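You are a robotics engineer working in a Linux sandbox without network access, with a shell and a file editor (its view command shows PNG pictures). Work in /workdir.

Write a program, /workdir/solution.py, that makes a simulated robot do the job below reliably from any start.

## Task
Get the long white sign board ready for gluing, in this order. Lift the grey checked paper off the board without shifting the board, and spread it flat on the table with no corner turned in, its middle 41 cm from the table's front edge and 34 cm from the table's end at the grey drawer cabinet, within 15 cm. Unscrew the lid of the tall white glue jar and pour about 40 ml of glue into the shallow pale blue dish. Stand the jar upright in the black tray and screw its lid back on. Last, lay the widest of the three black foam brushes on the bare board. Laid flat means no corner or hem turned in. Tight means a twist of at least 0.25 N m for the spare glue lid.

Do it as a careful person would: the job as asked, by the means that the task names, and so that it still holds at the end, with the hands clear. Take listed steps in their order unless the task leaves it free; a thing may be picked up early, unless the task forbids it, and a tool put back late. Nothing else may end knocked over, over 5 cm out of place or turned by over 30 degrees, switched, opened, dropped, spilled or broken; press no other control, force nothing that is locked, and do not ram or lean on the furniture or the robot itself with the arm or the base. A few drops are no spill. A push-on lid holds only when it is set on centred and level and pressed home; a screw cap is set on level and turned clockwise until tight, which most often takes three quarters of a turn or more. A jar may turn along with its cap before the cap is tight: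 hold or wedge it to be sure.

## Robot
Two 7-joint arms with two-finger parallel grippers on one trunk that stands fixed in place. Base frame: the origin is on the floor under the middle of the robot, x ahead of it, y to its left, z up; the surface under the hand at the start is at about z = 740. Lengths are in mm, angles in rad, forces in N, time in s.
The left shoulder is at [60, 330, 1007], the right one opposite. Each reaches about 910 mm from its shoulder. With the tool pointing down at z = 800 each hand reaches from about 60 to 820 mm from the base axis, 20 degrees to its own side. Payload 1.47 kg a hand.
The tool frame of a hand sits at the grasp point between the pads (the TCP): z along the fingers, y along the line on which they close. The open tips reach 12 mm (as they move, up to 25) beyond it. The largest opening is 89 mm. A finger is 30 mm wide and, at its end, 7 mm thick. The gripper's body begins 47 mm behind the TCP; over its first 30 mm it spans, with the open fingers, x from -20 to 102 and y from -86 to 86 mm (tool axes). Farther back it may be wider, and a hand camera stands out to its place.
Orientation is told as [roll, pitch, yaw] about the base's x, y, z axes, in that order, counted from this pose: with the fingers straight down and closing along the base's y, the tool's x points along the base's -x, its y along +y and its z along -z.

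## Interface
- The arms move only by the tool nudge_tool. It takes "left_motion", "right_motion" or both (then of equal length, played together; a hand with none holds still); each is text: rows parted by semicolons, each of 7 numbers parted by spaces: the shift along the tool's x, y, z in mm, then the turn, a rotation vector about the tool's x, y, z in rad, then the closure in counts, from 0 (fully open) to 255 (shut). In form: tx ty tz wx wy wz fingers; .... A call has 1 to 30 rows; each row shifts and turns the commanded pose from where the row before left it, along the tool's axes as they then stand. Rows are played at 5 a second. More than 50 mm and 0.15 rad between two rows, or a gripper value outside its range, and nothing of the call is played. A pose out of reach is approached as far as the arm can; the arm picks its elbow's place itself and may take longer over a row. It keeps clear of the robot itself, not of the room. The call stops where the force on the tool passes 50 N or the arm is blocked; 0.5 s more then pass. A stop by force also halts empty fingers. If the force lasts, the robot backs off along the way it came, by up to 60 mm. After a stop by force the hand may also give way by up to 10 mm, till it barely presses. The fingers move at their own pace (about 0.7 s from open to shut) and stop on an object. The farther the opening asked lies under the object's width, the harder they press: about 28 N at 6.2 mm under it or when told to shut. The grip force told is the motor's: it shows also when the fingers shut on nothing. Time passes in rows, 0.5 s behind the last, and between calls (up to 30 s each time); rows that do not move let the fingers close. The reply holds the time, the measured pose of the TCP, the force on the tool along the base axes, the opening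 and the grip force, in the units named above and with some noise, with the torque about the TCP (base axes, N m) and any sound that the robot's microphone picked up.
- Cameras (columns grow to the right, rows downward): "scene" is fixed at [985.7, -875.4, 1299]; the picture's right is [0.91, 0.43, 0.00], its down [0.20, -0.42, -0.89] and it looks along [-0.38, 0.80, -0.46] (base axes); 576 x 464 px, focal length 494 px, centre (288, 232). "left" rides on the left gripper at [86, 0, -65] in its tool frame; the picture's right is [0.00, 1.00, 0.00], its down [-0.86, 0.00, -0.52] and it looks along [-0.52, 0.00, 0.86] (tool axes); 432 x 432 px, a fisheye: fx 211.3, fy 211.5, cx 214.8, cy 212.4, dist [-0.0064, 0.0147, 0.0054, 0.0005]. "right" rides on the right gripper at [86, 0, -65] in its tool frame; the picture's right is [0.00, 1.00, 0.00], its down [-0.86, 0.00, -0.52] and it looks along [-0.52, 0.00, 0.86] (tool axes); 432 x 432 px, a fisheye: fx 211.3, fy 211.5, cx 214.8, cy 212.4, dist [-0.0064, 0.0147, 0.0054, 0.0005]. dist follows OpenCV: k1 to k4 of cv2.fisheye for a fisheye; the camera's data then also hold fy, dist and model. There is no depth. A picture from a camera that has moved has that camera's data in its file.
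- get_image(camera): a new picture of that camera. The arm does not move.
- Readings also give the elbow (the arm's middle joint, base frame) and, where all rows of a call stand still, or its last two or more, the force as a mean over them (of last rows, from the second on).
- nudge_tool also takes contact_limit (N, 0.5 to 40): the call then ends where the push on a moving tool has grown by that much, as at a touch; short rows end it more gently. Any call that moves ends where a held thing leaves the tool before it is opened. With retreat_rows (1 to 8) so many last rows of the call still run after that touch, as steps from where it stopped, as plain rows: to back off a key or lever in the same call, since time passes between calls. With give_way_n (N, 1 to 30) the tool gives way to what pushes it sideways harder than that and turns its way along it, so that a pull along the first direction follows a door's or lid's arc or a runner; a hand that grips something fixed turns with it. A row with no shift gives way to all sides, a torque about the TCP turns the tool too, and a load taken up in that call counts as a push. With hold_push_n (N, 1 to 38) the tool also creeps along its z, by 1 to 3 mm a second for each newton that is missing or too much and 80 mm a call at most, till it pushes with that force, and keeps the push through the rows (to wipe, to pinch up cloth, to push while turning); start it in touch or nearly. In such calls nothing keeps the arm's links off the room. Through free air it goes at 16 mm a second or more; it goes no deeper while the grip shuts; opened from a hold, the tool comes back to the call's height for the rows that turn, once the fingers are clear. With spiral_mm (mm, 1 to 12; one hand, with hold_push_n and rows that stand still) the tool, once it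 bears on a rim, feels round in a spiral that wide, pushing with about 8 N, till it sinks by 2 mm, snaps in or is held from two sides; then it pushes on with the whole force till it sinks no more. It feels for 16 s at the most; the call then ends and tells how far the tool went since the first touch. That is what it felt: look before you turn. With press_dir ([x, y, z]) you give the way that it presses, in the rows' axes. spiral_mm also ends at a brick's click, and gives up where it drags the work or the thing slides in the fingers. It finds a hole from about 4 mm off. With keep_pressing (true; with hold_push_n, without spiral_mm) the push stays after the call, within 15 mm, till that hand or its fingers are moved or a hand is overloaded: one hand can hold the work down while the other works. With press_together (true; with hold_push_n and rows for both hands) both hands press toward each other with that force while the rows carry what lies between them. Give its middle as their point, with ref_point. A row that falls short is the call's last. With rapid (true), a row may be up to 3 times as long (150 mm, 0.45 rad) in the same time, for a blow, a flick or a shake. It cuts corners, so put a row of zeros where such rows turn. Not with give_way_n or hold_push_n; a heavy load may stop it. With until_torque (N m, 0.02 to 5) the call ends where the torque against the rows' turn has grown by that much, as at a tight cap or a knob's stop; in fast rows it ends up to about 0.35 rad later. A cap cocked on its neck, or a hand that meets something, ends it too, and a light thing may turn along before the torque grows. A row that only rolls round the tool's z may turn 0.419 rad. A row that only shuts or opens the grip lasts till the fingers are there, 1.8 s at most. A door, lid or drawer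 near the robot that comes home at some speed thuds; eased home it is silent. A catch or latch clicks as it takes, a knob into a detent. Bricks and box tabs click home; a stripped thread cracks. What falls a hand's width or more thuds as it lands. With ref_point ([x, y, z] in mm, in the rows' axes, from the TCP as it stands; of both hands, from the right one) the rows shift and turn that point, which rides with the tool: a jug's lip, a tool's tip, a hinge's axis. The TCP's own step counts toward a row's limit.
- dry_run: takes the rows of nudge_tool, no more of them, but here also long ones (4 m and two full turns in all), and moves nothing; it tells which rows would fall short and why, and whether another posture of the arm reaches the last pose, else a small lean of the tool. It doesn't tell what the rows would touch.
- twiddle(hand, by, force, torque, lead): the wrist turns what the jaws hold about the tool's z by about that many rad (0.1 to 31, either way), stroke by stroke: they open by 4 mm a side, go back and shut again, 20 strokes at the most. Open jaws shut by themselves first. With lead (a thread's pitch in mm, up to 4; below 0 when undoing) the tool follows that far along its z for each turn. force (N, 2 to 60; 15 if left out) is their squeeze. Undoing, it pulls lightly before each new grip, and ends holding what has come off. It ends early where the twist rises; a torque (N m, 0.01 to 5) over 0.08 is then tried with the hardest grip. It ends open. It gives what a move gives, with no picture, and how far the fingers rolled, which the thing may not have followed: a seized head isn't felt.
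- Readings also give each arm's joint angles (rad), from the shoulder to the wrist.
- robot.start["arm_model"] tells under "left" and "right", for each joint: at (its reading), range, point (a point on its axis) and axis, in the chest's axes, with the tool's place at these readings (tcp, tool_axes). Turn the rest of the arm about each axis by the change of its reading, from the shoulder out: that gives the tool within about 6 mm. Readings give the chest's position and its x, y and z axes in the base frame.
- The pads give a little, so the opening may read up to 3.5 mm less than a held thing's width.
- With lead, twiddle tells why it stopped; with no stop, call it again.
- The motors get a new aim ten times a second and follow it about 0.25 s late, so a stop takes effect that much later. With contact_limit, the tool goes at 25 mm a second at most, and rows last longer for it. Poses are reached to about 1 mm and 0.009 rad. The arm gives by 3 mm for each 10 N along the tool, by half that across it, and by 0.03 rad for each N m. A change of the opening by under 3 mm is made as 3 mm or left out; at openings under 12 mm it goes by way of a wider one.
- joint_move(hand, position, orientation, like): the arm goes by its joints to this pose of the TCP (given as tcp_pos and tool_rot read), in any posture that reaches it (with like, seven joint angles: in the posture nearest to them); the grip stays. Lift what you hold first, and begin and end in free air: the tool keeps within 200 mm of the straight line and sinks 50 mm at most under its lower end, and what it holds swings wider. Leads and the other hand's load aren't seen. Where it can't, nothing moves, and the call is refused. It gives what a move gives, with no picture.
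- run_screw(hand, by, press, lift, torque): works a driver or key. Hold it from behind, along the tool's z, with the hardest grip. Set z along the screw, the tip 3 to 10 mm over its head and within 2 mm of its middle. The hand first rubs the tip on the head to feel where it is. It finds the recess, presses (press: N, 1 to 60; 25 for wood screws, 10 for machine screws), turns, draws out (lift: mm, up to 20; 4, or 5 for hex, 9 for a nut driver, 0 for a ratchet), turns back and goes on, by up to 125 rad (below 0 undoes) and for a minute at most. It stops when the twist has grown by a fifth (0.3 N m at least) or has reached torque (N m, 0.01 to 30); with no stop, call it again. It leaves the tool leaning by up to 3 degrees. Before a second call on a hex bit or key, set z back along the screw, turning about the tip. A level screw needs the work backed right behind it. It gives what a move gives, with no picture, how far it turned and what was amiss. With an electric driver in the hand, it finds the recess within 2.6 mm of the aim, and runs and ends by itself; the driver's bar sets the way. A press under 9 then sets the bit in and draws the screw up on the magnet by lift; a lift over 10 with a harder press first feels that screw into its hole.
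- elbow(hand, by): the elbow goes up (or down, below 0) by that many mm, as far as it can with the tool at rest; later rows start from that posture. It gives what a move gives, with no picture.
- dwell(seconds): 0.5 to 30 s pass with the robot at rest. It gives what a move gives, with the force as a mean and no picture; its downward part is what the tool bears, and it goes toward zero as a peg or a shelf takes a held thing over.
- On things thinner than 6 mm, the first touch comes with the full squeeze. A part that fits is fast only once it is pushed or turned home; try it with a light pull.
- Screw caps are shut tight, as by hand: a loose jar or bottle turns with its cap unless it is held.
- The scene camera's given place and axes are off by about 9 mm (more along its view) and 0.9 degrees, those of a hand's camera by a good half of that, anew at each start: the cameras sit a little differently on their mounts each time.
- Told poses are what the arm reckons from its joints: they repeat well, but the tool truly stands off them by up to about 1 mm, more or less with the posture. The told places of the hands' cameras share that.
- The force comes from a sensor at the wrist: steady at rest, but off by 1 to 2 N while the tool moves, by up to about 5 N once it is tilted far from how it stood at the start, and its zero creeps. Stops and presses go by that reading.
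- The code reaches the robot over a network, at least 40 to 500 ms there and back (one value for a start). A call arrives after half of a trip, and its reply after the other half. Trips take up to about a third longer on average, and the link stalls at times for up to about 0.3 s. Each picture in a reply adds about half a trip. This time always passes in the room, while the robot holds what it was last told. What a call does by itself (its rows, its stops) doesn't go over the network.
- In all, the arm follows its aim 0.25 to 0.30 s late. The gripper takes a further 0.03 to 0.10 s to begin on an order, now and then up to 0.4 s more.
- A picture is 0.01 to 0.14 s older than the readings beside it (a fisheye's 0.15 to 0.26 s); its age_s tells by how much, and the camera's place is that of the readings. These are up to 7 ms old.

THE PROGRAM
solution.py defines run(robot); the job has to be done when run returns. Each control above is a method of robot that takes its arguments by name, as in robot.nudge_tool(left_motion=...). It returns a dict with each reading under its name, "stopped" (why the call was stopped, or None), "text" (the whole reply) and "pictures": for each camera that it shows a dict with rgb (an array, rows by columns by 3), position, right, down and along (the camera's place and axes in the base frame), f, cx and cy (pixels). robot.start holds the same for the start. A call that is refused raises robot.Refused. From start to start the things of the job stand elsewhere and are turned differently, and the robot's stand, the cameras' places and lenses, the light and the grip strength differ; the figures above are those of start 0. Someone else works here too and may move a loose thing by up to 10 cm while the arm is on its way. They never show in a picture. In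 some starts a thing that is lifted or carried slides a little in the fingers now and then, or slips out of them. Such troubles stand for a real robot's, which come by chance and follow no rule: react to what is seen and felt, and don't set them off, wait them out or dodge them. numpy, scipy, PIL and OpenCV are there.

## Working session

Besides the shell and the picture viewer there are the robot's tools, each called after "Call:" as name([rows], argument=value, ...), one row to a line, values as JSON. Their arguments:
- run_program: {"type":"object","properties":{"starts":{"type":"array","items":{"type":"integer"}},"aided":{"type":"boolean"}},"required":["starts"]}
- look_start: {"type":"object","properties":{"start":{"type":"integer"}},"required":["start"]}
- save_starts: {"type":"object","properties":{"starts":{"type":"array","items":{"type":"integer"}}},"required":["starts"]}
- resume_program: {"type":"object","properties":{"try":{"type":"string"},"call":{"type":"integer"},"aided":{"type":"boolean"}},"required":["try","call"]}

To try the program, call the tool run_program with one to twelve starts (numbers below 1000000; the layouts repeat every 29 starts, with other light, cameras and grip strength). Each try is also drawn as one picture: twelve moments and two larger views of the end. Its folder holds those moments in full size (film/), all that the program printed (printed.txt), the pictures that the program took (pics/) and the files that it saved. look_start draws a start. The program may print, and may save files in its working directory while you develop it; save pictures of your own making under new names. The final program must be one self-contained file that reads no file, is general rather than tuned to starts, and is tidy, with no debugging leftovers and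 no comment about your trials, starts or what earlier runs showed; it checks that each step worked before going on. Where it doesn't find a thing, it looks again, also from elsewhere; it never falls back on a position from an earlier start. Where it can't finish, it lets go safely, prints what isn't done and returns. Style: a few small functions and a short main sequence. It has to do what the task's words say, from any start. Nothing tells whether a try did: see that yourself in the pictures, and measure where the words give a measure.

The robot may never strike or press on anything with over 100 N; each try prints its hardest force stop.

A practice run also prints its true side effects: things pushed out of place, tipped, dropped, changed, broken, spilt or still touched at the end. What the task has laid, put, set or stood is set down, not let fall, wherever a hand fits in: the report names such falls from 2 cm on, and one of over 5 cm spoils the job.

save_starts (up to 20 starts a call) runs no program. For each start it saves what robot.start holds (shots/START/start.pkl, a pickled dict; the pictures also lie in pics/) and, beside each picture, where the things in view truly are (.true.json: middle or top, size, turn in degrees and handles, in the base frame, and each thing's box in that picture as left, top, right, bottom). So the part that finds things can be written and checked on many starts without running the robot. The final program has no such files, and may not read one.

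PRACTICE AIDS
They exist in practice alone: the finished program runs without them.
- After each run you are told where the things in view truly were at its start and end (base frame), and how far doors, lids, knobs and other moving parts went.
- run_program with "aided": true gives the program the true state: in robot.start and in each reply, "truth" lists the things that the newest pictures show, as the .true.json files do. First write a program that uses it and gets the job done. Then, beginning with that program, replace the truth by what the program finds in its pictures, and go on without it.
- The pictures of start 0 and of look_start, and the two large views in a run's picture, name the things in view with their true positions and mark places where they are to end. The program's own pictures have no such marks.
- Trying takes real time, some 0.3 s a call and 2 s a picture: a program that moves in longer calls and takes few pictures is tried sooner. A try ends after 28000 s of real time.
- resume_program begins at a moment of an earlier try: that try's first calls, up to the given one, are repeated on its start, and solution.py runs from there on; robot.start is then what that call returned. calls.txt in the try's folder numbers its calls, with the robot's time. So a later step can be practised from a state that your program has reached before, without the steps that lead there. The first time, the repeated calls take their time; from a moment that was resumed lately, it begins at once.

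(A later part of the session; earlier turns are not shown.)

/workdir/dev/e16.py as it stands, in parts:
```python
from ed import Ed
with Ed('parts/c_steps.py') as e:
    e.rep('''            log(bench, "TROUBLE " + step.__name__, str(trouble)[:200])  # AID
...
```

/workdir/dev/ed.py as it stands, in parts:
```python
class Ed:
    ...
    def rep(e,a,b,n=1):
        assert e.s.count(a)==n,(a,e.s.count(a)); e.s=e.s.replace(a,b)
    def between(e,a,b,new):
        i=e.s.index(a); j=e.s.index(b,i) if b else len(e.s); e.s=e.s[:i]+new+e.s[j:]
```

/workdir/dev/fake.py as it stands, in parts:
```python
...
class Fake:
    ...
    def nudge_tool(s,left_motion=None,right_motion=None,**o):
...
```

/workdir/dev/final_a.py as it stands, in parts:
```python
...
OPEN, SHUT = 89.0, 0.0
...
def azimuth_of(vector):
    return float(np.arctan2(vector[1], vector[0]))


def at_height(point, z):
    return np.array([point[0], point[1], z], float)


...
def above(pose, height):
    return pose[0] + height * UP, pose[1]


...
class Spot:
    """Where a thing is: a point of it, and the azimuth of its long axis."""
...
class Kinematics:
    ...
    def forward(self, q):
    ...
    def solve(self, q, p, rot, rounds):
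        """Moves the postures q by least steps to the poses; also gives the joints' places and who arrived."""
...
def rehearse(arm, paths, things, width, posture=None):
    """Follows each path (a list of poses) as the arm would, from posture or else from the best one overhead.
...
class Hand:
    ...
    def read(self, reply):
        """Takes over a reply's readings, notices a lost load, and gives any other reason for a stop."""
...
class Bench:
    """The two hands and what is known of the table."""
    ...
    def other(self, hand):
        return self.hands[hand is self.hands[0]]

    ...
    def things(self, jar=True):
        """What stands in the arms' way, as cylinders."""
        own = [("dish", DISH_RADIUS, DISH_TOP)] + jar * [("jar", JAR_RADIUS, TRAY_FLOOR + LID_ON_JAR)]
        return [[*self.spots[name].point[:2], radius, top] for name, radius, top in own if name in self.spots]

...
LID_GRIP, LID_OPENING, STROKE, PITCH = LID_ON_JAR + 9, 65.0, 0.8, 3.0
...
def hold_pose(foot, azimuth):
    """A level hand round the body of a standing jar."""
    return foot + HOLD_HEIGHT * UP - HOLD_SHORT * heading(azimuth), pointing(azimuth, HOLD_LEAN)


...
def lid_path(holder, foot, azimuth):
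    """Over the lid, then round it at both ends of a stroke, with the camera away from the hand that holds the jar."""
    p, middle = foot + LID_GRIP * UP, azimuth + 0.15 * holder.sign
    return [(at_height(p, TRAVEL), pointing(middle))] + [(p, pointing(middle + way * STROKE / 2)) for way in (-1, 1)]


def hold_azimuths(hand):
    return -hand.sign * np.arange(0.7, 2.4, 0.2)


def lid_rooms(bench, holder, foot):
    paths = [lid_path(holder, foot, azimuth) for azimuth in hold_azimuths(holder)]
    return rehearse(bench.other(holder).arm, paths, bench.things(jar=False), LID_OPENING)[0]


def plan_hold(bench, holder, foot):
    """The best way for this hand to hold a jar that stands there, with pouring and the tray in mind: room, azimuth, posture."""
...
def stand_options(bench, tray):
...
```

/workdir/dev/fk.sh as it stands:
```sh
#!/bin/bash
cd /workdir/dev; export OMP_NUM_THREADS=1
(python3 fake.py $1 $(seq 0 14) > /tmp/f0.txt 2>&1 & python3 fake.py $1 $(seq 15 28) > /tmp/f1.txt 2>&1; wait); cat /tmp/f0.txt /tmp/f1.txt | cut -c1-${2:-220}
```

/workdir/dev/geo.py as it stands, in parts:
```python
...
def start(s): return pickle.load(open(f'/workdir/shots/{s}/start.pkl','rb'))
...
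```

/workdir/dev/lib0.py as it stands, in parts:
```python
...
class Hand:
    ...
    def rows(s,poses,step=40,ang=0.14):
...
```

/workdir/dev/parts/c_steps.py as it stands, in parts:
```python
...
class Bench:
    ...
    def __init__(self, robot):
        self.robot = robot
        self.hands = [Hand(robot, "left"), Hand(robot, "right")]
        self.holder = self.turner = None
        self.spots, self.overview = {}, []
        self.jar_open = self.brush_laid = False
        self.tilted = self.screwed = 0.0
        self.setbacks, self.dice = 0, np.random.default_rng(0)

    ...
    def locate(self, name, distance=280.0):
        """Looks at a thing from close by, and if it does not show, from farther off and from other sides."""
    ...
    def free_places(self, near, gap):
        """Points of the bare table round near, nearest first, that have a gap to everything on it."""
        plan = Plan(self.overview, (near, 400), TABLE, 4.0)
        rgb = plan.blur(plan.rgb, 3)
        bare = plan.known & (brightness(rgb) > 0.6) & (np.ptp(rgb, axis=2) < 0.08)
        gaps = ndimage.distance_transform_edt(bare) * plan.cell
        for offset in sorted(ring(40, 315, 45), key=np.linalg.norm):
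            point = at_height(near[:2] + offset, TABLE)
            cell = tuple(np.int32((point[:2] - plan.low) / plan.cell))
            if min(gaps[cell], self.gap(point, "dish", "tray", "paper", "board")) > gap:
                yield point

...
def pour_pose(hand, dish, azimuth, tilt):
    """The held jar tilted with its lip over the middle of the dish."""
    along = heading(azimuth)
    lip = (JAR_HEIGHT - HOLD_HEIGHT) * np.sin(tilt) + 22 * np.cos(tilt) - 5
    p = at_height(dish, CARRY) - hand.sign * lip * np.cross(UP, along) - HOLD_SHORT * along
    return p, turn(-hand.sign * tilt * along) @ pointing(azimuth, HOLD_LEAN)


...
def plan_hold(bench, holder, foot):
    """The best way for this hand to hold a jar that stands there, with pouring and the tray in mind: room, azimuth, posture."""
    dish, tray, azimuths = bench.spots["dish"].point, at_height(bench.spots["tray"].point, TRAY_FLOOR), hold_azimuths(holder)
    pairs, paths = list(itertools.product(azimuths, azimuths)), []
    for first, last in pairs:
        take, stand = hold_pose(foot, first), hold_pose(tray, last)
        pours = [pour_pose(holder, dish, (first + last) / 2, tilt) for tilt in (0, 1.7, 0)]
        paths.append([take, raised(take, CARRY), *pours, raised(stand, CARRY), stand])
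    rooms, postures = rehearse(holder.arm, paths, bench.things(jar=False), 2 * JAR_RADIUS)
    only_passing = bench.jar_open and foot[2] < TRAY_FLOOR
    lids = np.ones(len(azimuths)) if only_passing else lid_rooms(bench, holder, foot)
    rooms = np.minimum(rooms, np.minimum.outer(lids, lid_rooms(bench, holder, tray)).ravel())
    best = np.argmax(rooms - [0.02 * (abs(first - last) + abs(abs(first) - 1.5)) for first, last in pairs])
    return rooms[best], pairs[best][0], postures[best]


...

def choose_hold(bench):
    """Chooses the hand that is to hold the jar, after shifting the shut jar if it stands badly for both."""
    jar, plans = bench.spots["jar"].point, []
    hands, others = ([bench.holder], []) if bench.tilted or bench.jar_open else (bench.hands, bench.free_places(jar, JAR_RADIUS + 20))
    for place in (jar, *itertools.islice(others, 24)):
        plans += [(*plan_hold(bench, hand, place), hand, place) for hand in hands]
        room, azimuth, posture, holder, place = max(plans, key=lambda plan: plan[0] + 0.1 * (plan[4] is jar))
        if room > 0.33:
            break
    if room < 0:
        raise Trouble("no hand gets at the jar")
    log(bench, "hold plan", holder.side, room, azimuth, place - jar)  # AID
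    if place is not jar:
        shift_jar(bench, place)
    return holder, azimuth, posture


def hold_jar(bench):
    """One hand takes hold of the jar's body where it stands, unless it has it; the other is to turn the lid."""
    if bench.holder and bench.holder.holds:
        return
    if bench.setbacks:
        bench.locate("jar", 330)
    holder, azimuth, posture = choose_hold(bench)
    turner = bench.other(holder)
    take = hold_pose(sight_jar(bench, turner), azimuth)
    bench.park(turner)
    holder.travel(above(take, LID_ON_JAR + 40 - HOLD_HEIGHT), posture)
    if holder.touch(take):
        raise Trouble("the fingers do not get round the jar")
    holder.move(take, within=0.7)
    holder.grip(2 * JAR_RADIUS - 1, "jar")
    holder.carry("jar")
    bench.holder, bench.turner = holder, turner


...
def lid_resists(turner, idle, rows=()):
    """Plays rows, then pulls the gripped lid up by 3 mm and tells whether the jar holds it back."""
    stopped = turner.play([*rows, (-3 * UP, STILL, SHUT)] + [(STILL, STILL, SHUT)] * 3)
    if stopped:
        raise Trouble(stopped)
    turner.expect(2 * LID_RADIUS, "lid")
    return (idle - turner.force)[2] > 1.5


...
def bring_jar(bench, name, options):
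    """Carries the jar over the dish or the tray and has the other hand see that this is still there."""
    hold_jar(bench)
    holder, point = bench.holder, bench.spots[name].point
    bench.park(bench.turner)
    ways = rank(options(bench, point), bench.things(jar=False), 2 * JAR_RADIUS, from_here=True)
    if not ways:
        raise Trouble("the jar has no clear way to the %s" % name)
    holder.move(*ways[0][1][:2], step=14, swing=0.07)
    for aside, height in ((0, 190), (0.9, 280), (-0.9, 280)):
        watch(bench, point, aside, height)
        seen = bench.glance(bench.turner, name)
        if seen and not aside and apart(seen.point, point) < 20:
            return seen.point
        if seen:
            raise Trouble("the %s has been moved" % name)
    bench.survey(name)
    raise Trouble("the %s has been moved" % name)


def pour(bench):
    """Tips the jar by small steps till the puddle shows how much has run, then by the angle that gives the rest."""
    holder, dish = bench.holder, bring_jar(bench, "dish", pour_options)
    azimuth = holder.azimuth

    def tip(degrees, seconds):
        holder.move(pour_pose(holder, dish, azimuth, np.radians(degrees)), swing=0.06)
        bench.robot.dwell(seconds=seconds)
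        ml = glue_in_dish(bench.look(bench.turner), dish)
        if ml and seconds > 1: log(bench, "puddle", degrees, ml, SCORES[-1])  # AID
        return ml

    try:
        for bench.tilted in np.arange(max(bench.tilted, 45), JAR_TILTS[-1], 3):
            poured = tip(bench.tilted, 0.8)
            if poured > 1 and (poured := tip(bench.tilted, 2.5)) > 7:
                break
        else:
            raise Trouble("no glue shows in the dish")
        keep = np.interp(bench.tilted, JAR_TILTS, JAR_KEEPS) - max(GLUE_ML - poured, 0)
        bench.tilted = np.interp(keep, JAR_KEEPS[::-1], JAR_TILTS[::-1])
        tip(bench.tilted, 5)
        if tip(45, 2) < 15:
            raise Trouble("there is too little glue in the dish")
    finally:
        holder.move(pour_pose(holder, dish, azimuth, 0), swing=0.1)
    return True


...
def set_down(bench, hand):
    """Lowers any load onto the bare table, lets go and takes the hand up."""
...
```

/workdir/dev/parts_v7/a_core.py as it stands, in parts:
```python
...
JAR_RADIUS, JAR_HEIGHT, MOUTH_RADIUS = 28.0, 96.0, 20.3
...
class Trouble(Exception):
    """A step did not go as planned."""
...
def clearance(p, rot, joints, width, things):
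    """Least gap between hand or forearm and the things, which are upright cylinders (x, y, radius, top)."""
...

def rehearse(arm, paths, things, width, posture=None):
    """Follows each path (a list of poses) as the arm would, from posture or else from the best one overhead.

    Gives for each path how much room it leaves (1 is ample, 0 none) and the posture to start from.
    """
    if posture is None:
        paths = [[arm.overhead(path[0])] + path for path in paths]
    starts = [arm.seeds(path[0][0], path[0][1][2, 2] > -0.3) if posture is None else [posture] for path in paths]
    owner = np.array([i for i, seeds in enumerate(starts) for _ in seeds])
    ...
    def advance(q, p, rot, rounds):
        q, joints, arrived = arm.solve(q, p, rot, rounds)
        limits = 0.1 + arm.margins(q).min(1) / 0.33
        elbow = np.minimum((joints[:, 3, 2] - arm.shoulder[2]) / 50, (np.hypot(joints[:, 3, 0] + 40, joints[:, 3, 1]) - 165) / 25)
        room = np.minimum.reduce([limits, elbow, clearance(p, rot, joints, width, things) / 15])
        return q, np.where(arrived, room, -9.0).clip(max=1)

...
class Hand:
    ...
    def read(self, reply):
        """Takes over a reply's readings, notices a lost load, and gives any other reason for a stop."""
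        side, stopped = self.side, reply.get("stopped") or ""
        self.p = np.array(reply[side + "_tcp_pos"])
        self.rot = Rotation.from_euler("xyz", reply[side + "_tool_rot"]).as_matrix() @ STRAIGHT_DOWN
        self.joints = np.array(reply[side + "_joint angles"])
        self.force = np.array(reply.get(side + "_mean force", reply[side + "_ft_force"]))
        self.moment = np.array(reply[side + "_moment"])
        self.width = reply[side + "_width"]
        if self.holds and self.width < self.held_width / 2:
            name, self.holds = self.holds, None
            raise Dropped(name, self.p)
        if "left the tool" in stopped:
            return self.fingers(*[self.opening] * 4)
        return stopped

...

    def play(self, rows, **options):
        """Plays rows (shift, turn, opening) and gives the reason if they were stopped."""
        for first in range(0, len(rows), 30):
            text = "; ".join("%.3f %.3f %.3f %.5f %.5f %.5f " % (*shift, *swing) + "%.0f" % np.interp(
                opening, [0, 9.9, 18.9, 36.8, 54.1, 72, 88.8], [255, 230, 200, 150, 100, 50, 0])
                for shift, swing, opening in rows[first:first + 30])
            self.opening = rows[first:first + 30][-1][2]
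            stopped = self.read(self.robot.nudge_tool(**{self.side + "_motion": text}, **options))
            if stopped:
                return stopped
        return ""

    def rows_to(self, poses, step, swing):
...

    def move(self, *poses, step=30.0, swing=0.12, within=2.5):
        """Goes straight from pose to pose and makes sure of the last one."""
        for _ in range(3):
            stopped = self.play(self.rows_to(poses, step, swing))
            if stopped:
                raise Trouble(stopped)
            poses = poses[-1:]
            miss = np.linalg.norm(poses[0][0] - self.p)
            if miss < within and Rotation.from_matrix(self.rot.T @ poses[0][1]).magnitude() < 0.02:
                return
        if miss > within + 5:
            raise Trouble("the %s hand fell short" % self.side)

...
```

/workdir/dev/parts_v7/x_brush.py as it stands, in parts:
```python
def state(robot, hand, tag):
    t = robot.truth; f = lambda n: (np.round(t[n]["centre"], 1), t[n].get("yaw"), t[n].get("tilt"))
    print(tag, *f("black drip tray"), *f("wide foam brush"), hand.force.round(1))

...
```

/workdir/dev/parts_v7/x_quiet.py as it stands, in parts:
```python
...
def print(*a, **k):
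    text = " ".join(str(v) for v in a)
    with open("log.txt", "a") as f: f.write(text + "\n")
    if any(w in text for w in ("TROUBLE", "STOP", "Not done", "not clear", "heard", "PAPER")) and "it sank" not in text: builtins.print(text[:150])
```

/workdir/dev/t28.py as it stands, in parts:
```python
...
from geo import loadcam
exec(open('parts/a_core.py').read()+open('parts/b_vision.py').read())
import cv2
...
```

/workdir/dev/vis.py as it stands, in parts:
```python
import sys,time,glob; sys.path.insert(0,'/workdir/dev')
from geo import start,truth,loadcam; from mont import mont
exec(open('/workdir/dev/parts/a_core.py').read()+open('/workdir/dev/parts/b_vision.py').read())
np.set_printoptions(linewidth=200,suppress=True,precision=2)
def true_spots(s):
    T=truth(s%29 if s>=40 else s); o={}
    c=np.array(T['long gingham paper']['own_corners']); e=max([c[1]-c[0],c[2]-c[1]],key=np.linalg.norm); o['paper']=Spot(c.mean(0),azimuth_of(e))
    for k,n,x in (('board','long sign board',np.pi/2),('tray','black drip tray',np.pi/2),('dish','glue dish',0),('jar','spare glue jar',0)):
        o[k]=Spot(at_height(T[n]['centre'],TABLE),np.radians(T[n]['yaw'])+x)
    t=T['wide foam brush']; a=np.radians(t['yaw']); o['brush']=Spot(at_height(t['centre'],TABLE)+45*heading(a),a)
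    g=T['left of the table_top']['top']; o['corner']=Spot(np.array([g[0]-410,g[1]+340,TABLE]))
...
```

Call:
resume_program(try="069_start210", call=79, aided=true)

```text
start 210: the program ran to its end; ended at 186 s after 4 calls; force stops 0; side effects: glue dish was pushed out of place; spare glue jar is still touched; picture: runs/070_start210/film.png
truly, at the start (base frame, mm): long gingham paper middle [850.0, 338.0, 745.0], its own corners [[721.0, 430.0, 745.0], [702.0, 281.0, 745.0], [979.0, 245.0, 745.0], [999.0, 394.0, 745.0]], 100% lying open; left of the table top [635.0, 570.0, 740.0], turned -90.0 degrees; spare glue jar middle [431.0, 123.0, 788.0], turned 77.0 degrees; glue dish middle [480.0, 340.0, 757.0], turned -90.0 degrees; black drip tray top [310.0, 204.0, 743.0], turned 179.0 degrees; wide foam brush middle [361.0, -14.0, 746.0], turned -170.0 degrees; long sign board middle [937.0, 331.0, 742.0], turned -94.0 degrees; spare glue lid middle [431.0, 123.0, 832.0], turned 77.0 degrees; house-shaped wooden box middle [643.0, -39.0, 758.0], turned -130.0 degrees; red house plaque middle [639.0, -43.0, 749.0], turned -130.0 degrees; wide foam brush head middle [284.0, -28.0, 747.0]; black candle holder middle [737.0, -30.0, 799.0], turned -90.0 degrees; black drip tray middle [310.0, 205.0, 748.0], turned 179.0 degrees; masking tape roll middle [818.0, -11.0, 849.0], turned -55.0 degrees; round foam dauber head middle [802.0, -22.0, 804.0]; short foam dauber head middle [817.0, 8.0, 793.0]
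truly, at the end (base frame, mm): long gingham paper middle [624.0, 595.0, 747.0], its own corners [[477.0, 639.0, 743.0], [494.0, 513.0, 747.0], [772.0, 538.0, 740.0], [752.0, 687.0, 740.0]], 98% lying open; left of the table top [635.0, 570.0, 740.0], turned -90.0 degrees; spare glue jar middle [462.0, 341.0, 790.0], turned 72.0 degrees; glue dish middle [506.0, 406.0, 757.0], turned -112.0 degrees; black drip tray top [310.0, 204.0, 743.0], turned 179.0 degrees; wide foam brush middle [361.0, -14.0, 746.0], turned -170.0 degrees; long sign board middle [937.0, 331.0, 742.0], turned -94.0 degrees; spare glue lid middle [401.0, 281.0, 747.0], turned 84.0 degrees; black drip tray middle [310.0, 205.0, 748.0], turned 179.0 degrees; narrow foam brush middle [863.0, 622.0, 746.0], turned -4.0 degrees; blue rag middle [589.0, 816.0, 743.0], its own corners [[507.0, 886.0, 743.0], [519.0, 739.0, 743.0], [665.0, 747.0, 746.0], [654.0, 894.0, 743.0]], 100% lying open; medium foam brush middle [867.0, 670.0, 746.0], turned 2.0 degrees; wide foam brush head middle [284.0, -28.0, 747.0]; house-shaped wooden box middle [643.0, -39.0, 758.0], turned -130.0 degrees; red house plaque middle [639.0, -43.0, 749.0], turned -130.0 degrees; narrow foam brush head middle [937.0, 616.0, 747.0]
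truly, parts that move: glue gun trigger turns from 0 (shut) to 16 (open) degrees: -0 at the start, -0 to -0 on the way, -0 at the end; glue stick in the gun slides from 0 (shut) to 48 (open) mm: 0 at the start, 0 to 0 on the way, 0 at the end
left [546.2, 450.7, 865.1] [0.0, 0.004, -0.248] 88.8 [-0.302, 0.229, 0.061, 2.065, -0.019, 0.85, 2.665] [-0.3, -0.2, 0.0] [0.04, -0.04, 0.0] [173.0, 361.9, 1280.0]
right [463.6, 330.7, 851.1] [-0.024, 1.393, -1.464] 43.2 [1.023, 0.979, -0.281, 1.393, 2.121, 1.08, -2.334] [0.3, 0.1, -0.4] [0.03, 0.01, 0.05] [213.9, -106.1, 1128.9]
spare glue jar [462.0, 341.0, 790.0] 1 [741.0, 838.0]
glue dish [506.0, 406.0, 757.0] 0 [740.0, 773.0]
spare glue lid [401.0, 281.0, 747.0] 0 [740.0, 755.0]
black drip tray [310.0, 205.0, 748.0] 0 [740.0, 756.0]
```

Call:
resume_program(try="069_start205", call=139, aided=true)

```text
start 205: the program ran to its end; ended at 278 s after 4 calls; force stops 0; side effects: spare glue jar is still touched; picture: runs/071_start205/film.png
truly, at the start (base frame, mm): long gingham paper middle [761.0, -10.0, 745.0], its own corners [[670.0, 120.0, 745.0], [602.0, -15.0, 745.0], [853.0, -140.0, 745.0], [920.0, -6.0, 745.0]], 100% lying open; left of the table top [635.0, 270.0, 740.0], turned -90.0 degrees; spare glue jar middle [410.0, -292.0, 788.0], turned -97.0 degrees; glue dish middle [480.0, 40.0, 757.0], turned -90.0 degrees; black drip tray top [286.0, 20.0, 743.0], turned 3.0 degrees; wide foam brush middle [446.0, -445.0, 746.0], turned 100.0 degrees; long sign board middle [841.0, -45.0, 742.0], turned -113.0 degrees; spare glue lid middle [410.0, -292.0, 832.0], turned -97.0 degrees; wide foam brush head middle [432.0, -368.0, 747.0]; black drip tray middle [286.0, 18.0, 748.0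], turned 3.0 degrees; house-shaped wooden box middle [643.0, -339.0, 758.0], turned -130.0 degrees; red house plaque middle [639.0, -343.0, 749.0], turned -130.0 degrees; black candle holder middle [737.0, -330.0, 799.0], turned -90.0 degrees
truly, at the end (base frame, mm): long gingham paper middle [625.0, 281.0, 746.0], its own corners [[477.0, 330.0, 744.0], [493.0, 198.0, 742.0], [772.0, 224.0, 740.0], [754.0, 373.0, 740.0]], 99% lying open; left of the table top [635.0, 270.0, 740.0], turned -90.0 degrees; spare glue jar middle [464.0, 47.0, 841.0], turned -87.0 degrees; glue dish middle [480.0, 40.0, 757.0], turned -90.0 degrees; black drip tray top [286.0, 20.0, 743.0], turned 3.0 degrees; wide foam brush middle [446.0, -445.0, 746.0], turned 100.0 degrees; long sign board middle [841.0, -45.0, 742.0], turned -113.0 degrees; spare glue lid middle [573.0, -88.0, 747.0], turned -97.0 degrees; black drip tray middle [286.0, 18.0, 748.0], turned 3.0 degrees; narrow foam brush middle [863.0, 321.0, 746.0], turned -4.0 degrees; medium foam brush middle [868.0, 370.0, 746.0], turned 2.0 degrees; wide foam brush head middle [432.0, -368.0, 747.0]; narrow foam brush head middle [938.0, 316.0, 747.0]; blue rag middle [589.0, 516.0, 743.0], its own corners [[507.0, 586.0, 743.0], [519.0, 439.0, 743.0], [665.0, 447.0, 746.0], [655.0, 594.0, 743.0]], 100% lying open; house-shaped wooden box middle [643.0, -339.0, 758.0], turned -130.0 degrees; red house plaque middle [639.0, -343.0, 749.0], turned -130.0 degrees
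left [594.1, 93.6, 865.1] [0.0, -0.004, -0.845] 88.8 [0.473, 0.48, -0.066, 1.696, 0.038, 0.963, 2.69] [1.3, -0.4, 0.4] [0.06, 0.18, 0.01] [222.9, 250.0, 1242.9]
right [458.7, 37.1, 852.0] [-0.016, 1.394, -2.066] 55.2 [0.14, 0.356, 0.394, 2.473, 2.508, 1.042, -3.051] [-0.2, -0.3, -0.4] [-0.24, 0.07, -0.07] [203.0, -289.8, 1264.9]
spare glue jar [464.0, 47.0, 841.0] 0 [793.0, 889.0]
glue dish [480.0, 40.0, 757.0] 0 [740.0, 773.0]
spare glue lid [573.0, -88.0, 747.0] 0 [740.0, 755.0]
black drip tray [286.0, 18.0, 748.0] 0 [740.0, 756.0]
```

```bash
cd /workdir/dev; cat fake.py; cat > t29.py <<'EOF'
import sys,pickle,numpy as np
sys.path.insert(0,'/workdir/dev')
exec(''.join(open('parts/%s.py'%n).read() for n in ('a_core','b_vision','c_steps')))
np.set_printoptions(precision=2,suppress=True,linewidth=200)
st=pickle.load(open('/workdir/shots/0/start.pkl','rb'))
class R: start=st
b=Bench(R); L,Rt=b.hands
def joints_at(hand,q,poses):
    q=q[None]
    for p in poses: q,pts,ok=hand.arm.solve(q,p[0][None],p[1][None],30)
    return q[0],pts[0],hand.arm.forward(q)[0][0]
def line(pts,tcp): 
    k=np.linspace(0,1,8)[:,None]; c=[pts[1],pts[3],pts[5],tcp+(pts[5]-tcp)*0.35]
    return np.vstack([a+(b_-a)*k for a,b_ in zip(c,c[1:])])
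b.spots.update(dish=Spot(np.array([480,-110,740.])),tray=Spot(np.array([262,-322,740.])),jar=Spot(np.array([254,-319,744.])))
b.jar_open=True; foot=b.spots['jar'].point
for h in (Rt,L):
    print(h.side,plan_hold(b,h,foot)); t=b.other(h)
    for az in hold_azimuths(h):
        take=hold_pose(foot,az); room,q=rehearse(h.arm,[[above(take,80),take]],b.things(jar=False),OPEN)
        qh,ph,th=joints_at(h,q[0],[take])
        path=lid_path(h,foot,az); r2,q2=rehearse(t.arm,[path],b.things(jar=False),LID_OPENING)
        ds=[]
        for k in (1,2):
            qt,pt,tt=joints_at(t,q2[0],path[:k]); ds.append(np.linalg.norm(line(ph,th)[:16,None]-line(pt,tt)[None],axis=2).min())
        print(round(az,1),room,r2,qh,'elbow',ph[3].round(),'wrist',ph[5].round(),'| t elbow',pt[3].round(),np.round(ds))
print('205')
s=pickle.load(open('/workdir/runs/071_start205/state.pkl','rb')); Rt.read(s); b.holder,b.turner=Rt,L
b.spots.update(dish=Spot(np.array([480,40,740.])),tray=Spot(np.array([286,18,740.])))
for dx in (-10,0,10):
  for dy in (-10,0,10):
    tray=b.spots['tray'].point+[dx,dy,0]
    o=stand_options(b,tray); paths=[[Rt.pose]+p for _,_,p in o]
    print(dx,dy,[round(azimuth_of(p[-1][1][:,2]),1) for p in paths],rehearse(Rt.arm,paths,b.things(jar=False),56,Rt.joints)[0], 'fresh',rehearse(Rt.arm,[p[2:] for p in paths],b.things(jar=False),56)[0])
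print(lid_rooms(b,Rt,at_height(b.spots['tray'].point,744)))
for h in (Rt,L): print(h.side,plan_hold(b,h,np.array([465,-43,740.])))
EOF
python3 t29.py
```

```text
import sys,time,io,contextlib; sys.path.insert(0,'/workdir/dev')
from geo import start,truth
import vis
exec(open('/workdir/solution.py').read())
np.set_printoptions(linewidth=200,suppress=True,precision=2)
class Refused(Exception): pass
import os; KEYS=os.environ.get('KEYS','TROUBLE,hold plan').split(',')
CLUT=[(643,-439,75,36),(737,-430,40,119),(818,-412,55,115),(1025,155,42,92),(910,-440,48,45)]
class Fake:
    Refused=Refused
    def __init__(s,n,rng=None):
        s.start=start(n); s.W={k:Spot(v.point.copy(),v.azimuth) for k,v in vis.true_spots(n).items()}
        off=s.W['corner'].point-[225,510,740]; s.clut=np.array([[x+off[0],y+off[1],r,740+h] for x,y,r,h in CLUT])
        s.A={k:Kinematics(s.start,k) for k in('left','right')}; s.q={k:np.array(s.start[k+'_joint angles']) for k in s.A}
        s.w={k:89. for k in s.A}; s.held={k:None for k in s.A}; s.t=0; s.lid=6.2; s.lidoff=False; s.tilt=0; s.mz=0; s.gap=99; s.where=''; s.fz=0; s.rng=rng; s.moved=set(); s.calls=0
    def fk(s,k):
        p,r,j,_=s.A[k].forward(s.q[k][None]); return p[0],r[0],j
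    def reply(s,stopped=None):
        o={'stopped':stopped,'time_s':s.t}; s.calls+=1
        for k in s.A:
            p,r,_=s.fk(k); o.update({k+'_tcp_pos':p,k+'_tool_rot':Rotation.from_matrix(r@STRAIGHT_DOWN).as_euler('xyz'),k+'_joint angles':s.q[k],k+'_width':s.w[k],
                k+'_ft_force':[0,0,-4. if s.held[k]=='lid' and s.lid>0 else 0],k+'_moment':[0,0,0.5 if s.held[k]=='lid' and s.lid>=6.2 else 0]})
        return o
    def mover(s,k,p):
        if s.rng is None: return
        for name in ('jar','brush','dish','tray'):
            need={'dish':s.held[k]=='jar' and s.lidoff and s.tilt<0.5,'tray':s.held[k]=='jar' and s.tilt>1}.get(name,not any(s.held.values()) and s.tilt==0 if name=='jar' else s.tilt>1 and not any(s.held.values()))
            if name not in s.moved and need and apart(p,s.W[name].point)<200 and p[2]<1000:
                s.moved.add(name)
                if s.rng.random()<0.5:
                    for _ in range(30):
                        c=s.W[name].point+s.rng.uniform(40,100)*heading(s.rng.uniform(0,6.3)); R=dict(jar=30,brush=70,dish=53,tray=80,**({'lid':25} if 'lid' in s.W else {}))
                        if c[0]>s.W['corner'].point[0]+R[name]*.7 and all(apart(c,s.W[o].point)>R[name]+R[o] for o in R if o!=name) and all(apart(c,t)>t[2]+R[name] for t in s.clut) and not np.all(np.abs(turn(-s.W['board'].azimuth*UP)@(c-s.W['board'].point))[:2]<np.array(BOARD_SIZE)/2+R[name]):
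                            print('   ** moved',name,s.W[name].point,c); s.W[name].point=c; break
    def nudge_tool(s,left_motion=None,right_motion=None,**o):
        k='left' if left_motion else 'right'; p,r,_=s.fk(k); s.t+=0.8
        for row in (left_motion or right_motion).split(';'):
            v=np.array(row.split(),float); assert np.linalg.norm(v[:3])<=50 and np.linalg.norm(v[3:6])<=(0.419 if abs(v[3])+abs(v[4])<1e-6 else 0.15),v
            s.t+=0.2; p2,r2=p+r@v[:3],r@turn(v[3:6]); h=s.held[k]; stop=None
            floor={'jar':(744 if apart(p2,s.W['tray'].point)<60 else 740)+59,'shut':740+LID_GRIP,'lid':744+LID_GRIP+(3 if apart(p2,s.W['jar'].point)<3 else 12) if s.lidoff and apart(p2,s.W['jar'].point)<30 else 763}.get(h,740+(24 if s.w[k]<50 else 21)*-r2[2,2])
            if 'contact_limit' in o and p2[2]<floor and v[:3]@r.T@UP<0: p2[2]=floor; stop='changed by as much'
            p,r=p2,r2; q,j,ok=s.A[k].solve(s.q[k][None],p[None],r[None],12); s.q[k]=q[0]
            g=clearance(p[None],r[None],j,s.w[k],s.clut)[0]; s.mover(k,p)
            if g<s.gap: s.gap=g; s.where=(k,h,p.round())
            w=np.interp(v[6],[0,50,100,150,200,230,255],[88.8,72,54.1,36.8,18.9,9.9,0])
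            if h=='lid' and not s.lidoff:
                s.lid+=v[5]
                if s.lid>=6.2: s.lid=6.2; stop='torque' if 'until_torque' in o else None
                if s.lid<=0 and p[2]>740+LID_GRIP+15: s.lidoff=True; s.lid=0
            if h=='lid' and not s.lidoff and apart(p,s.W['jar'].point)>12 or h=='lid' and s.lid>5 and p[2]>744+LID_GRIP+12: s.held[k]=h='shut'
            if h=='jar': s.tilt=max(s.tilt,np.arccos(np.clip(r[2,0]/.985,-1,1))); s.W['jar'].point=at_height(p+10*heading(azimuth_of(r[:,2])),740)
            if h=='lid' and s.lidoff and p[2]>880 and s.rng is not None and s.rng.random()<0.01:
                s.held[k]=h=None; s.W['lid']=Spot(at_height(p,740)+s.rng.uniform(0,40)*heading(s.rng.uniform(0,6.3))); print('   ** lid dropped',s.W['lid'].point)
            if h=='shut': s.W['jar'].point=at_height(p,740)
            if h in('paper','brush'): s.W[h].point=at_height(p+r@s.rel[0],740); s.W[h].azimuth=azimuth_of(r@s.rel[1])
            size={'jar':55,'lid':50,'shut':50,'paper':1.6,'brush':10}
            if h and w>size[h]:
                if h=='lid' and s.lidoff and apart(p,s.W['jar'].point)<9: s.lidoff=False
                if h=='lid' and s.lidoff: s.W['lid']=Spot(at_height(p,740))
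                s.held[k]=h=None
            if not h:
                c='jar' if apart(p,s.W['jar'].point)<20 and r[2,2]>-.3 and p[2]<820 else 'lid' if (apart(p,s.W['lid'].point)<8 and p[2]<770 if s.lidoff else apart(p,s.W['jar'].point)<8 and p[2]<865) else 'brush' if apart(p,s.W['brush'].point)<50 and p[2]<790 else 'paper' if apart(p,s.W['paper'].point)<160 and p[2]<790 else None
                if c and w<size[c]<s.w[k]:
                    s.held[k]=h=c
                    if c in s.W: s.rel=((s.W[c].point-p)@r,heading(s.W[c].azimuth)@r)
            s.w[k]=size[h] if h else w
            if stop: return s.reply(stop)
        return s.reply()
    def joint_move(s,hand,position,orientation,like):
        r=Rotation.from_euler('xyz',orientation).as_matrix()@STRAIGHT_DOWN; q,j,ok=s.A[hand].solve(np.array([like]),np.array([position]),r[None],40)
        if not ok[0]: raise Refused('no way')
        if s.held[hand]=='lid' and s.rng is not None and s.rng.random()<0.1:
            s.held[hand]=None; s.w[hand]=0; s.W['lid']=Spot(at_height(position,740)+s.rng.uniform(70,120)*heading(s.rng.uniform(-1.5,1.5))); print('   ** lid dropped',s.W['lid'].point)
        s.q[hand]=q[0]; s.t+=3; s.mover(hand,np.array(position)); return s.reply()
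    def dwell(s,seconds): s.t+=seconds; return s.reply()
def setup(F):
    for name in FINDERS: FINDERS[name]=(lambda name:lambda pics,near=None:(SCORES.append(1),Spot(F.W[name].point.copy(),F.W[name].azimuth))[1])(name)
    Bench.look=lambda b,h:None
    Bench.find=lambda b,name,pics,near=None:(SCORES.append(1),Spot(at_height(F.W[name].point,near.point[2] if near else 740),F.W[name].azimuth))[1]
    globals()['find_shut_jar']=lambda pics,near=None:None if F.lidoff else F.W['jar']
    globals()['glue_in_dish']=lambda p,d:max(0,100-np.interp(np.degrees(F.tilt),JAR_TILTS,JAR_KEEPS))
    def free(b,near,gap):
        def box(p,sp,size): return np.linalg.norm((np.abs((turn(-sp.azimuth*UP)@(p-sp.point))[:2])-np.array(size)/2).clip(0))
        for off in sorted(ring(40,315,45),key=np.linalg.norm):
            p=at_height(near[:2]+off,TABLE); W=F.W
            if min(box(p,W['tray'],TRAY_SIZE),box(p,W['paper'],PAPER_SIZE),box(p,W['board'],BOARD_SIZE),box(p,W['brush'],(200,50)),apart(p,W['dish'].point)-53,p[0]-W['corner'].point[0],*[apart(p,c)-c[2] for c in F.clut])>gap: yield p
    Bench.free_places=free
if __name__=='__main__':
    seed=int(sys.argv[1]); ns=[int(a) for a in sys.argv[2:]] or range(29)
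    for n in ns:
        F=Fake(n,np.random.default_rng(seed*100+n) if seed else None); setup(F); t0=time.time(); buf=io.StringIO()
        with contextlib.redirect_stdout(buf): run(F)
        L=buf.getvalue().splitlines()
        if len(ns)==1: print('\n'.join(L))
        print(n,'t%.0f calls %d cpu%.0f gap%.0f'%(F.t,F.calls,time.time()-t0,F.gap),F.where if F.gap<40 else '',*dict.fromkeys(l.split(None,2)[2][:60] for l in L if any(w in l for w in KEYS)),*[l for l in L if 'Not done' in l or 'not clear' in l],sep=' | ',flush=True)
right (np.float64(0.45246642713750396), np.float64(1.2999999999999998), array([-2.02, -0.45,  0.87,  2.74,  0.81,  2.14, -2.93]))
0.7 [-9.] [0.87] [-2.48  0.46  0.8   3.06  0.71  1.   -3.05] elbow [ -45. -459. 1254.] wrist [  66. -468.  921.] | t elbow [ 140.   87. 1159.] [196. 190.]
0.9 [0.17] [0.8] [-2.28  0.47  0.8   2.96  0.67  1.06 -2.98] elbow [ -20. -480. 1251.] wrist [  95. -499.  920.] | t elbow [ 138.   87. 1159.] [196. 190.]
1.1 [0.67] [0.72] [ 0.81 -0.63 -2.22  2.87  0.42  1.04 -2.75] elbow [ -47. -503. 1224.] wrist [ 119. -520.  915.] | t elbow [ 136.   86. 1160.] [196. 189.]
1.3 [0.78] [0.65] [-1.27  0.39  0.2   2.71  0.74  1.38 -3.05] elbow [ 118. -478. 1258.] wrist [ 184. -548.  921.] | t elbow [ 135.   86. 1160.] [187. 189.]
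1.5 [0.58] [0.34] [-1.92  0.67  0.85  2.65  0.32  1.22 -2.67] elbow [  25. -540. 1215.] wrist [ 203. -557.  913.] | t elbow [ 132.   85. 1160.] [196. 189.]
1.7 [0.74] [-0.59] [-1.74  0.7   0.82  2.54  0.25  1.31 -2.64] elbow [  60. -550. 1208.] wrist [ 249. -563.  912.] | t elbow [ 107.   77. 1156.] [194. 184.]
1.9 [0.93] [-9.] [-1.57  0.73  0.79  2.44  0.19  1.41 -2.62] elbow [  97. -554. 1200.] wrist [ 296. -560.  911.] | t elbow [ 134.   85. 1160.] [194. 189.]
2.1 [1.] [-9.] [-1.44  0.79  0.79  2.34  0.1   1.49 -2.59] elbow [ 128. -556. 1188.] wrist [ 342. -548.  910.] | t elbow [ 233.  106. 1100.] [192. 206.]
2.3 [1.] [-9.] [-1.31  0.83  0.79  2.25  0.02  1.58 -2.57] elbow [ 159. -553. 1177.] wrist [ 385. -527.  909.] | t elbow [ 183.   98. 1148.] [187. 198.]
left (np.float64(0.261820879959831), np.float64(-1.6999999999999997), array([ 0.97,  0.35,  0.19,  2.01,  2.29,  0.74, -2.62]))
-0.7 [-1.66] [0.26] [ 2.41  1.82 -1.34  1.39  3.05 -0.27 -1.22] elbow [-114.  104.  924.] wrist [  11. -208.  820.] | t elbow [-154. -314. 1213.] [229. 229.]
-0.9 [-2.36] [0.26] [ 2.55  1.95 -1.39  1.65  3.05  0.08 -1.09] elbow [-133.  137.  889.] wrist [  40. -158.  811.] | t elbow [-154. -312. 1213.] [261. 261.]
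-1.1 [-9.] [0.26] [ 2.63  2.06 -1.43  1.84  3.05  0.4  -1.05] elbow [-137.  160.  863.] wrist [  65. -125.  826.] | t elbow [-154. -310. 1213.] [274. 274.]
-1.3 [-9.] [0.26] [ 1.37  0.69 -0.1   2.03  3.05  0.97 -3.05] elbow [ 111.  110. 1200.] wrist [185. -89. 921.] | t elbow [-154. -326. 1214.] [272. 235.]
-1.5 [0.1] [0.26] [ 1.07  0.7   0.13  2.    2.75  0.96 -3.05] elbow [ 165.  126. 1197.] wrist [230. -80. 921.] | t elbow [-154. -325. 1214.] [276. 239.]
-1.7 [0.54] [0.26] [ 0.95  0.74  0.18  1.94  2.4   0.96 -2.92] elbow [ 191.  133. 1188.] wrist [269. -79. 919.] | t elbow [-154. -323. 1214.] [281. 244.]
-1.9 [1.] [0.26] [ 0.92  0.79  0.13  1.85  2.09  1.03 -2.75] elbow [ 203.  131. 1176.] wrist [305. -82. 915.] | t elbow [-154. -321. 1214.] [288. 250.]
-2.1 [1.] [0.26] [ 0.89  0.87  0.11  1.71  1.81  1.12 -2.61] elbow [ 218.  126. 1156.] wrist [343. -91. 910.] | t elbow [-154. -319. 1213.] [295. 257.]
-2.3 [1.] [0.26] [ 0.87  0.97  0.09  1.51  1.57  1.25 -2.48] elbow [ 231.  119. 1128.] wrist [ 381. -107.  905.] | t elbow [-154. -317. 1213.] [303. 263.]
205
-10 -10 [0.7, 0.9, 1.1, 1.3, 1.5, 1.7] [-9. -9. -9. -9. -9. -9.] fresh [-2.82 -9.   -9.    0.13  0.54  0.6 ]
-10 0 [0.7, 0.9, 1.1, 1.3, 1.5, 1.7] [-9. -9. -9. -9. -9. -9.] fresh [-2.82 -9.   -9.    0.22  0.6   0.65]
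-10 10 [0.7, 0.9, 1.1, 1.3, 1.5, 1.7] [-9. -9. -9. -9. -9. -9.] fresh [-2.81 -9.   -9.    0.17  0.6   0.71]
0 -10 [0.7, 0.9, 1.1, 1.3, 1.5, 1.7] [-9. -9. -9. -9. -9. -9.] fresh [-9.   -9.   -9.    0.28  0.64  0.61]
0 0 [0.7, 0.9, 1.1, 1.3, 1.5, 1.7] [-9. -9. -9. -9. -9. -9.] fresh [-9.   -9.   -9.    0.31  0.69  0.67]
0 10 [0.7, 0.9, 1.1, 1.3, 1.5, 1.7] [-9. -9. -9. -9. -9. -9.] fresh [-2.99 -9.   -9.    0.22  0.76  0.72]
10 -10 [0.7, 0.9, 1.1, 1.3, 1.5, 1.7] [-9. -9. -9. -9. -9. -9.] fresh [-9.   -9.   -9.    0.44  0.68  0.63]
10 0 [0.7, 0.9, 1.1, 1.3, 1.5, 1.7] [-9. -9. -9. -9. -9. -9.] fresh [-9.   -9.   -9.    0.39  0.75  0.68]
10 10 [0.7, 0.9, 1.1, 1.3, 1.5, 1.7, 1.9] [-9.   -9.   -9.   -9.   -9.   -9.    0.11] fresh [-9.   -9.   -9.    0.27  0.83  0.73  0.59]
[ 1.    1.    1.    1.    1.    0.57 -9.   -9.   -9.  ]
right (np.float64(0.6352291440175268), np.float64(0.8999999999999999), array([-0.69, -0.58,  1.18,  2.75,  2.57,  1.1 , -2.34]))
left (np.float64(-0.053115841470666204), np.float64(-0.8999999999999999), array([ 1.13, -0.07, -0.46,  2.51,  2.81,  0.73, -2.96]))
```

```bash
cd /workdir/dev; cp -r parts parts_v8; bash build.sh dev; KEYS="hold plan" bash fk.sh 0 110 > /tmp/before.txt
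cat > e17.py <<'EOF'
from ed import Ed
with Ed('parts/a_core.py') as e:
    e.rep('''def rehearse(arm, paths''','''def way_for_other(arm, p, rot, elbow):
    """How well the elbow of a level hand keeps off the other arm's way to that hand, from hardly (0.02) to fully (1)."""
    other = arm.shoulder[:2] * [1, -1]
    line = p[:, :2] - other
    part = (((elbow[:, :2] - other) * line).sum(1) / (line ** 2).sum(1)).clip(0, 1)
    gap = np.linalg.norm(other + part[:, None] * line - elbow[:, :2], axis=1)
    return np.where(rot[:, 2, 2] > -0.3, np.interp(gap, [110, 210], [0.02, 1]), 1)


def rehearse(arm, paths''')
    e.rep("np.minimum.reduce([limits, elbow, clearance(","np.minimum.reduce([limits, elbow, way_for_other(arm, p, rot, joints[:, 3]), clearance(")
    e.rep("if self.holds and self.width < self.held_width / 2:","if self.holds and self.held_width - self.width > min(self.held_width / 2, 6):")
    e.between('''    def play(self''','''            if stopped:
                return stopped''','''    def play(self, rows, burst=30, **options):
        """Plays rows (shift, turn, opening), burst of them a call, and gives the reason if they were stopped."""
        for first in range(0, len(rows), burst):
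            text = "; ".join("%.3f %.3f %.3f %.5f %.5f %.5f " % (*shift, *swing) + "%.0f" % np.interp(
                opening, [0, 9.9, 18.9, 36.8, 54.1, 72, 88.8], [255, 230, 200, 150, 100, 50, 0])
                for shift, swing, opening in rows[first:first + burst])
            self.opening = rows[first:first + burst][-1][2]
            stopped = self.read(self.robot.nudge_tool(**{self.side + "_motion": text}, **options))
''')
    e.rep("swing=0.12, within=2.5):","swing=0.12, within=2.5, burst=30):")
    e.rep("stopped = self.play(self.rows_to(poses, step, swing))","stopped = self.play(self.rows_to(poses, step, swing), burst)")
with Ed('parts/c_steps.py') as e:
    e.rep("self.jar_open = self.brush_laid = False","self.jar_open = self.poured = self.brush_laid = False")
    e.rep('''self.gap(point, "dish", "tray", "paper", "board")) > gap''','''self.gap(point, *self.spots.keys() & {"dish", "tray", "paper", "board", "lid"})) > gap''')
    e.rep("for tilt in (0, 1.7, 0)]\n        paths.append","for tilt in (0, 1.7, 0) if not bench.poured]\n        paths.append")
    e.rep("""    best = np.argmax(rooms - [0.02 * (abs(first - last) + abs(abs(first) - 1.5)) for first, last in pairs])
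""","""    merits = rooms * (1 + 0.2 * bench.setbacks * bench.dice.random(len(rooms)))
    best = np.argmax(merits - [0.02 * (abs(first - last) + abs(abs(first) - 1.5)) for first, last in pairs])
""")
    e.between('''def choose_hold(bench):''','''        if room > 0.33:''','''def choose_hold(bench):
    """Chooses the hand that is to hold the jar, after shifting the shut jar if it stands badly for both.

    The hands keep their parts if they can, and swap them after several setbacks.
    """
    jar, plans, keep = bench.spots["jar"].point, [], 1 if bench.setbacks < 3 else -1
    others = [] if bench.poured or bench.jar_open else bench.free_places(jar, JAR_RADIUS + 20)
    for place in (jar, *itertools.islice(others, 24)):
        plans += [(*plan_hold(bench, hand, place), hand, place) for hand in bench.hands if not hand.holds]
        room, azimuth, posture, holder, place = max(plans, key=lambda plan: (
            plan[0] > 0, keep * (plan[3] is bench.holder), plan[0] + 0.1 * (plan[4] is jar)))
''')
    e.rep('''    """Carries the jar over the dish or the tray and has the other hand see that this is still there."""''',
          '''    """Carries the jar over the dish or the tray and has the other hand see that this is still there.

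    It goes in short calls, so that a slip is noticed at once. With no way, the jar is set down to be taken anew.
    """''')
    e.rep('''    if not ways:
        raise Trouble("the jar has no''','''    if not ways:
        set_down(bench, holder)
        raise Trouble("the jar has no''')
    e.rep("holder.move(*ways[0][1][:2], step=14, swing=0.07)","holder.move(*ways[0][1][:2], step=14, swing=0.07, burst=3)")
    e.rep('''        holder.move(pour_pose(holder, dish, azimuth, 0), swing=0.1)
    return True''','''        holder.move(pour_pose(holder, dish, azimuth, 0), swing=0.1)
    bench.poured = True
    return True''')
    e.rep('''    if bench.setbacks:
        bench.locate("jar", 330)
''','''    if bench.turner:
        bench.turner.arm.refused.clear()
    if bench.setbacks:
        bench.locate("jar", 330)
''')
EOF
PYTHONPATH=. python3 e17.py && sed -n '/def play/,/def rows_to/p' parts/a_core.py && sed -n '/^def choose_hold/,/^def hold_jar/p' parts/c_steps.py && bash build.sh dev && KEYS="hold plan" bash fk.sh 0 110 > /tmp/after.txt; paste <(cut -d'|' -f1,4- /tmp/before.txt | cut -c1-60) <(cut -d'|' -f4- /tmp/after.txt); cat >> t29.py <<'EOF'
q=np.array([[-2.02, -0.45,  0.87,  2.74,  0.81,  2.14, -2.93]]); print('elbow of the failing hold',Rt.arm.forward(q)[2][0,3])
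b.spots.update(dish=Spot(np.array([480,-110,740.])),tray=Spot(np.array([262,-322,740.])),jar=Spot(np.array([254,-319,744.]))); b.poured=True
for b.setbacks in (1,1,2,2,3):
    r=plan_hold(b,Rt,foot); print(r,Rt.arm.forward(r[2][None])[2][0,3])
EOF
python3 t29.py | tail -6
```

```text
    def play(self, rows, burst=30, **options):
        """Plays rows (shift, turn, opening), burst of them a call, and gives the reason if they were stopped."""
        for first in range(0, len(rows), burst):
            text = "; ".join("%.3f %.3f %.3f %.5f %.5f %.5f " % (*shift, *swing) + "%.0f" % np.interp(
                opening, [0, 9.9, 18.9, 36.8, 54.1, 72, 88.8], [255, 230, 200, 150, 100, 50, 0])
                for shift, swing, opening in rows[first:first + burst])
            self.opening = rows[first:first + burst][-1][2]
            stopped = self.read(self.robot.nudge_tool(**{self.side + "_motion": text}, **options))
            if stopped:
                return stopped
        return ""

    def rows_to(self, poses, step, swing):
def choose_hold(bench):
    """Chooses the hand that is to hold the jar, after shifting the shut jar if it stands badly for both.

    The hands keep their parts if they can, and swap them after several setbacks.
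    """
    jar, plans, keep = bench.spots["jar"].point, [], 1 if bench.setbacks < 3 else -1
    others = [] if bench.poured or bench.jar_open else bench.free_places(jar, JAR_RADIUS + 20)
    for place in (jar, *itertools.islice(others, 24)):
        plans += [(*plan_hold(bench, hand, place), hand, place) for hand in bench.hands if not hand.holds]
        room, azimuth, posture, holder, place = max(plans, key=lambda plan: (
            plan[0] > 0, keep * (plan[3] is bench.holder), plan[0] + 0.1 * (plan[4] is jar)))
        if room > 0.33:
            break
    if room < 0:
        raise Trouble("no hand gets at the jar")
    log(bench, "hold plan", holder.side, room, azimuth, place - jar)  # AID
    if place is not jar:
        shift_jar(bench, place)
    return holder, azimuth, posture


def hold_jar(bench):
0 | hold plan left 0.7 -1.3 [0. 0.	 hold plan left 0.7 -1.3 [0. 0.
1 | hold plan right 0.74 1.5 [0. 0. 0.]	 hold plan right 0.74 1.5 [0. 0. 0.]
2 | hold plan right 0.36 0.9 [45. 90.  0.]	 hold plan right 0.36 0.9 [45. 90.  0.]
3 | hold plan left 0.76 -1.7 [0. 0. 0.]	 hold plan left 0.76 -1.7 [0. 0. 0.]
4 | hold plan right 0.76 1.5 [0. 0. 0.]	 hold plan right 0.76 1.5 [0. 0. 0.]
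5 | hold plan left 0.76 -1.3 [0. 0. 0.]	 hold plan left 0.76 -1.3 [0. 0. 0.]
6 | hold plan right 0.76 1.7 [0. 0. 0.]	 hold plan right 0.76 1.7 [0. 0. 0.]
7 | hold plan right 0.76 1.7 [0. 0. 0.]	 hold plan right 0.76 1.7 [0. 0. 0.]
8 | hold plan left 0.61 -1.7 [0. 0. 0.]	 hold plan left 0.61 -1.7 [0. 0. 0.]
9 | hold plan right 0.63 1.9 [0. 0	 hold plan right 0.63 1.9 [0. 0
10 | hold plan left 0.43 -1.3 [0. 0. 0.]	 hold plan left 0.43 -1.3 [0. 0. 0.]
11 | hold plan left 0.35 -1.3 [0. 0. 0.]	 hold plan left 0.35 -1.3 [0. 0. 0.]
12 | hold plan left 0.45 -1.7 [0. 0. 0.]	 hold plan left 0.45 -1.7 [0. 0. 0.]
13 | hold plan left 0.76 -1.5 [0. 0	 hold plan left 0.76 -1.5 [0. 0
14 | hold plan left 0.65 -1.7 [0. 0. 0.]	 hold plan left 0.65 -1.7 [0. 0. 0.]
15 | hold plan left 0.56 -1.5 [0. 0. 0.]	 hold plan left 0.56 -1.5 [0. 0. 0.]
16 | hold plan left 0.54 -1.7 [0. 0. 0.]	 hold plan left 0.54 -1.7 [0. 0. 0.]
17 | hold plan left 0.76 -1.5 [0. 0. 0.]	 hold plan left 0.76 -1.5 [0. 0. 0.]
18 | hold plan left 0.76 -1.5 [0.	 hold plan left 0.76 -1.5 [0.
19 | hold plan left 0.68 -1.5 [0. 0. 0.]	 hold plan left 0.68 -1.5 [0. 0. 0.]
20 | hold plan left 0.59 -1.7 [0. 0. 0.]	 hold plan left 0.59 -1.7 [0. 0. 0.]
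21 | hold plan left 0.7 -2.1 [  0.	 hold plan left 0.7 -2.1 [  0.
22 | hold plan left 0.58 -1.5 [0. 0. 0.]	 hold plan left 0.58 -1.5 [0. 0. 0.]
23 | hold plan right 0.4 1.3 [0. 0	 hold plan right 0.4 1.3 [0. 0
24 | hold plan left 0.66 -1.3 [0. 0. 0.]	 hold plan left 0.66 -1.3 [0. 0. 0.]
25 | hold plan right 0.51 1.7 [0. 0. 0.]	 hold plan right 0.51 1.7 [0. 0. 0.]
26 | hold plan left 0.41 -1.5 [0. 0. 0.]	 hold plan left 0.41 -1.5 [0. 0. 0.]
27 | hold plan left 0.6 -1.5 [0. 0	 hold plan left 0.6 -1.5 [0. 0
28 | hold plan left 0.51 -1.3 [0. 0. 0.]	 hold plan left 0.51 -1.3 [0. 0. 0.]
elbow of the failing hold [ 138.47 -259.93 1285.52]
(np.float64(0.2944327105699335), np.float64(1.4999999999999998), array([-1.24, -0.18,  0.24,  2.66,  0.69,  1.95, -2.77])) [  70.96 -322.54 1304.36]
(np.float64(0.2944327105699335), np.float64(1.4999999999999998), array([-1.24, -0.18,  0.24,  2.66,  0.69,  1.95, -2.77])) [  70.96 -322.54 1304.36]
(np.float64(0.2944327105699335), np.float64(1.4999999999999998), array([-1.24, -0.18,  0.24,  2.66,  0.69,  1.95, -2.77])) [  70.96 -322.54 1304.36]
(np.float64(0.2944327105699335), np.float64(1.4999999999999998), array([-1.24, -0.18,  0.24,  2.66,  0.69,  1.95, -2.77])) [  70.96 -322.54 1304.36]
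(np.float64(0.2944327105699335), np.float64(1.4999999999999998), array([-1.24, -0.18,  0.24,  2.66,  0.69,  1.95, -2.77])) [  70.96 -322.54 1304.36]
```

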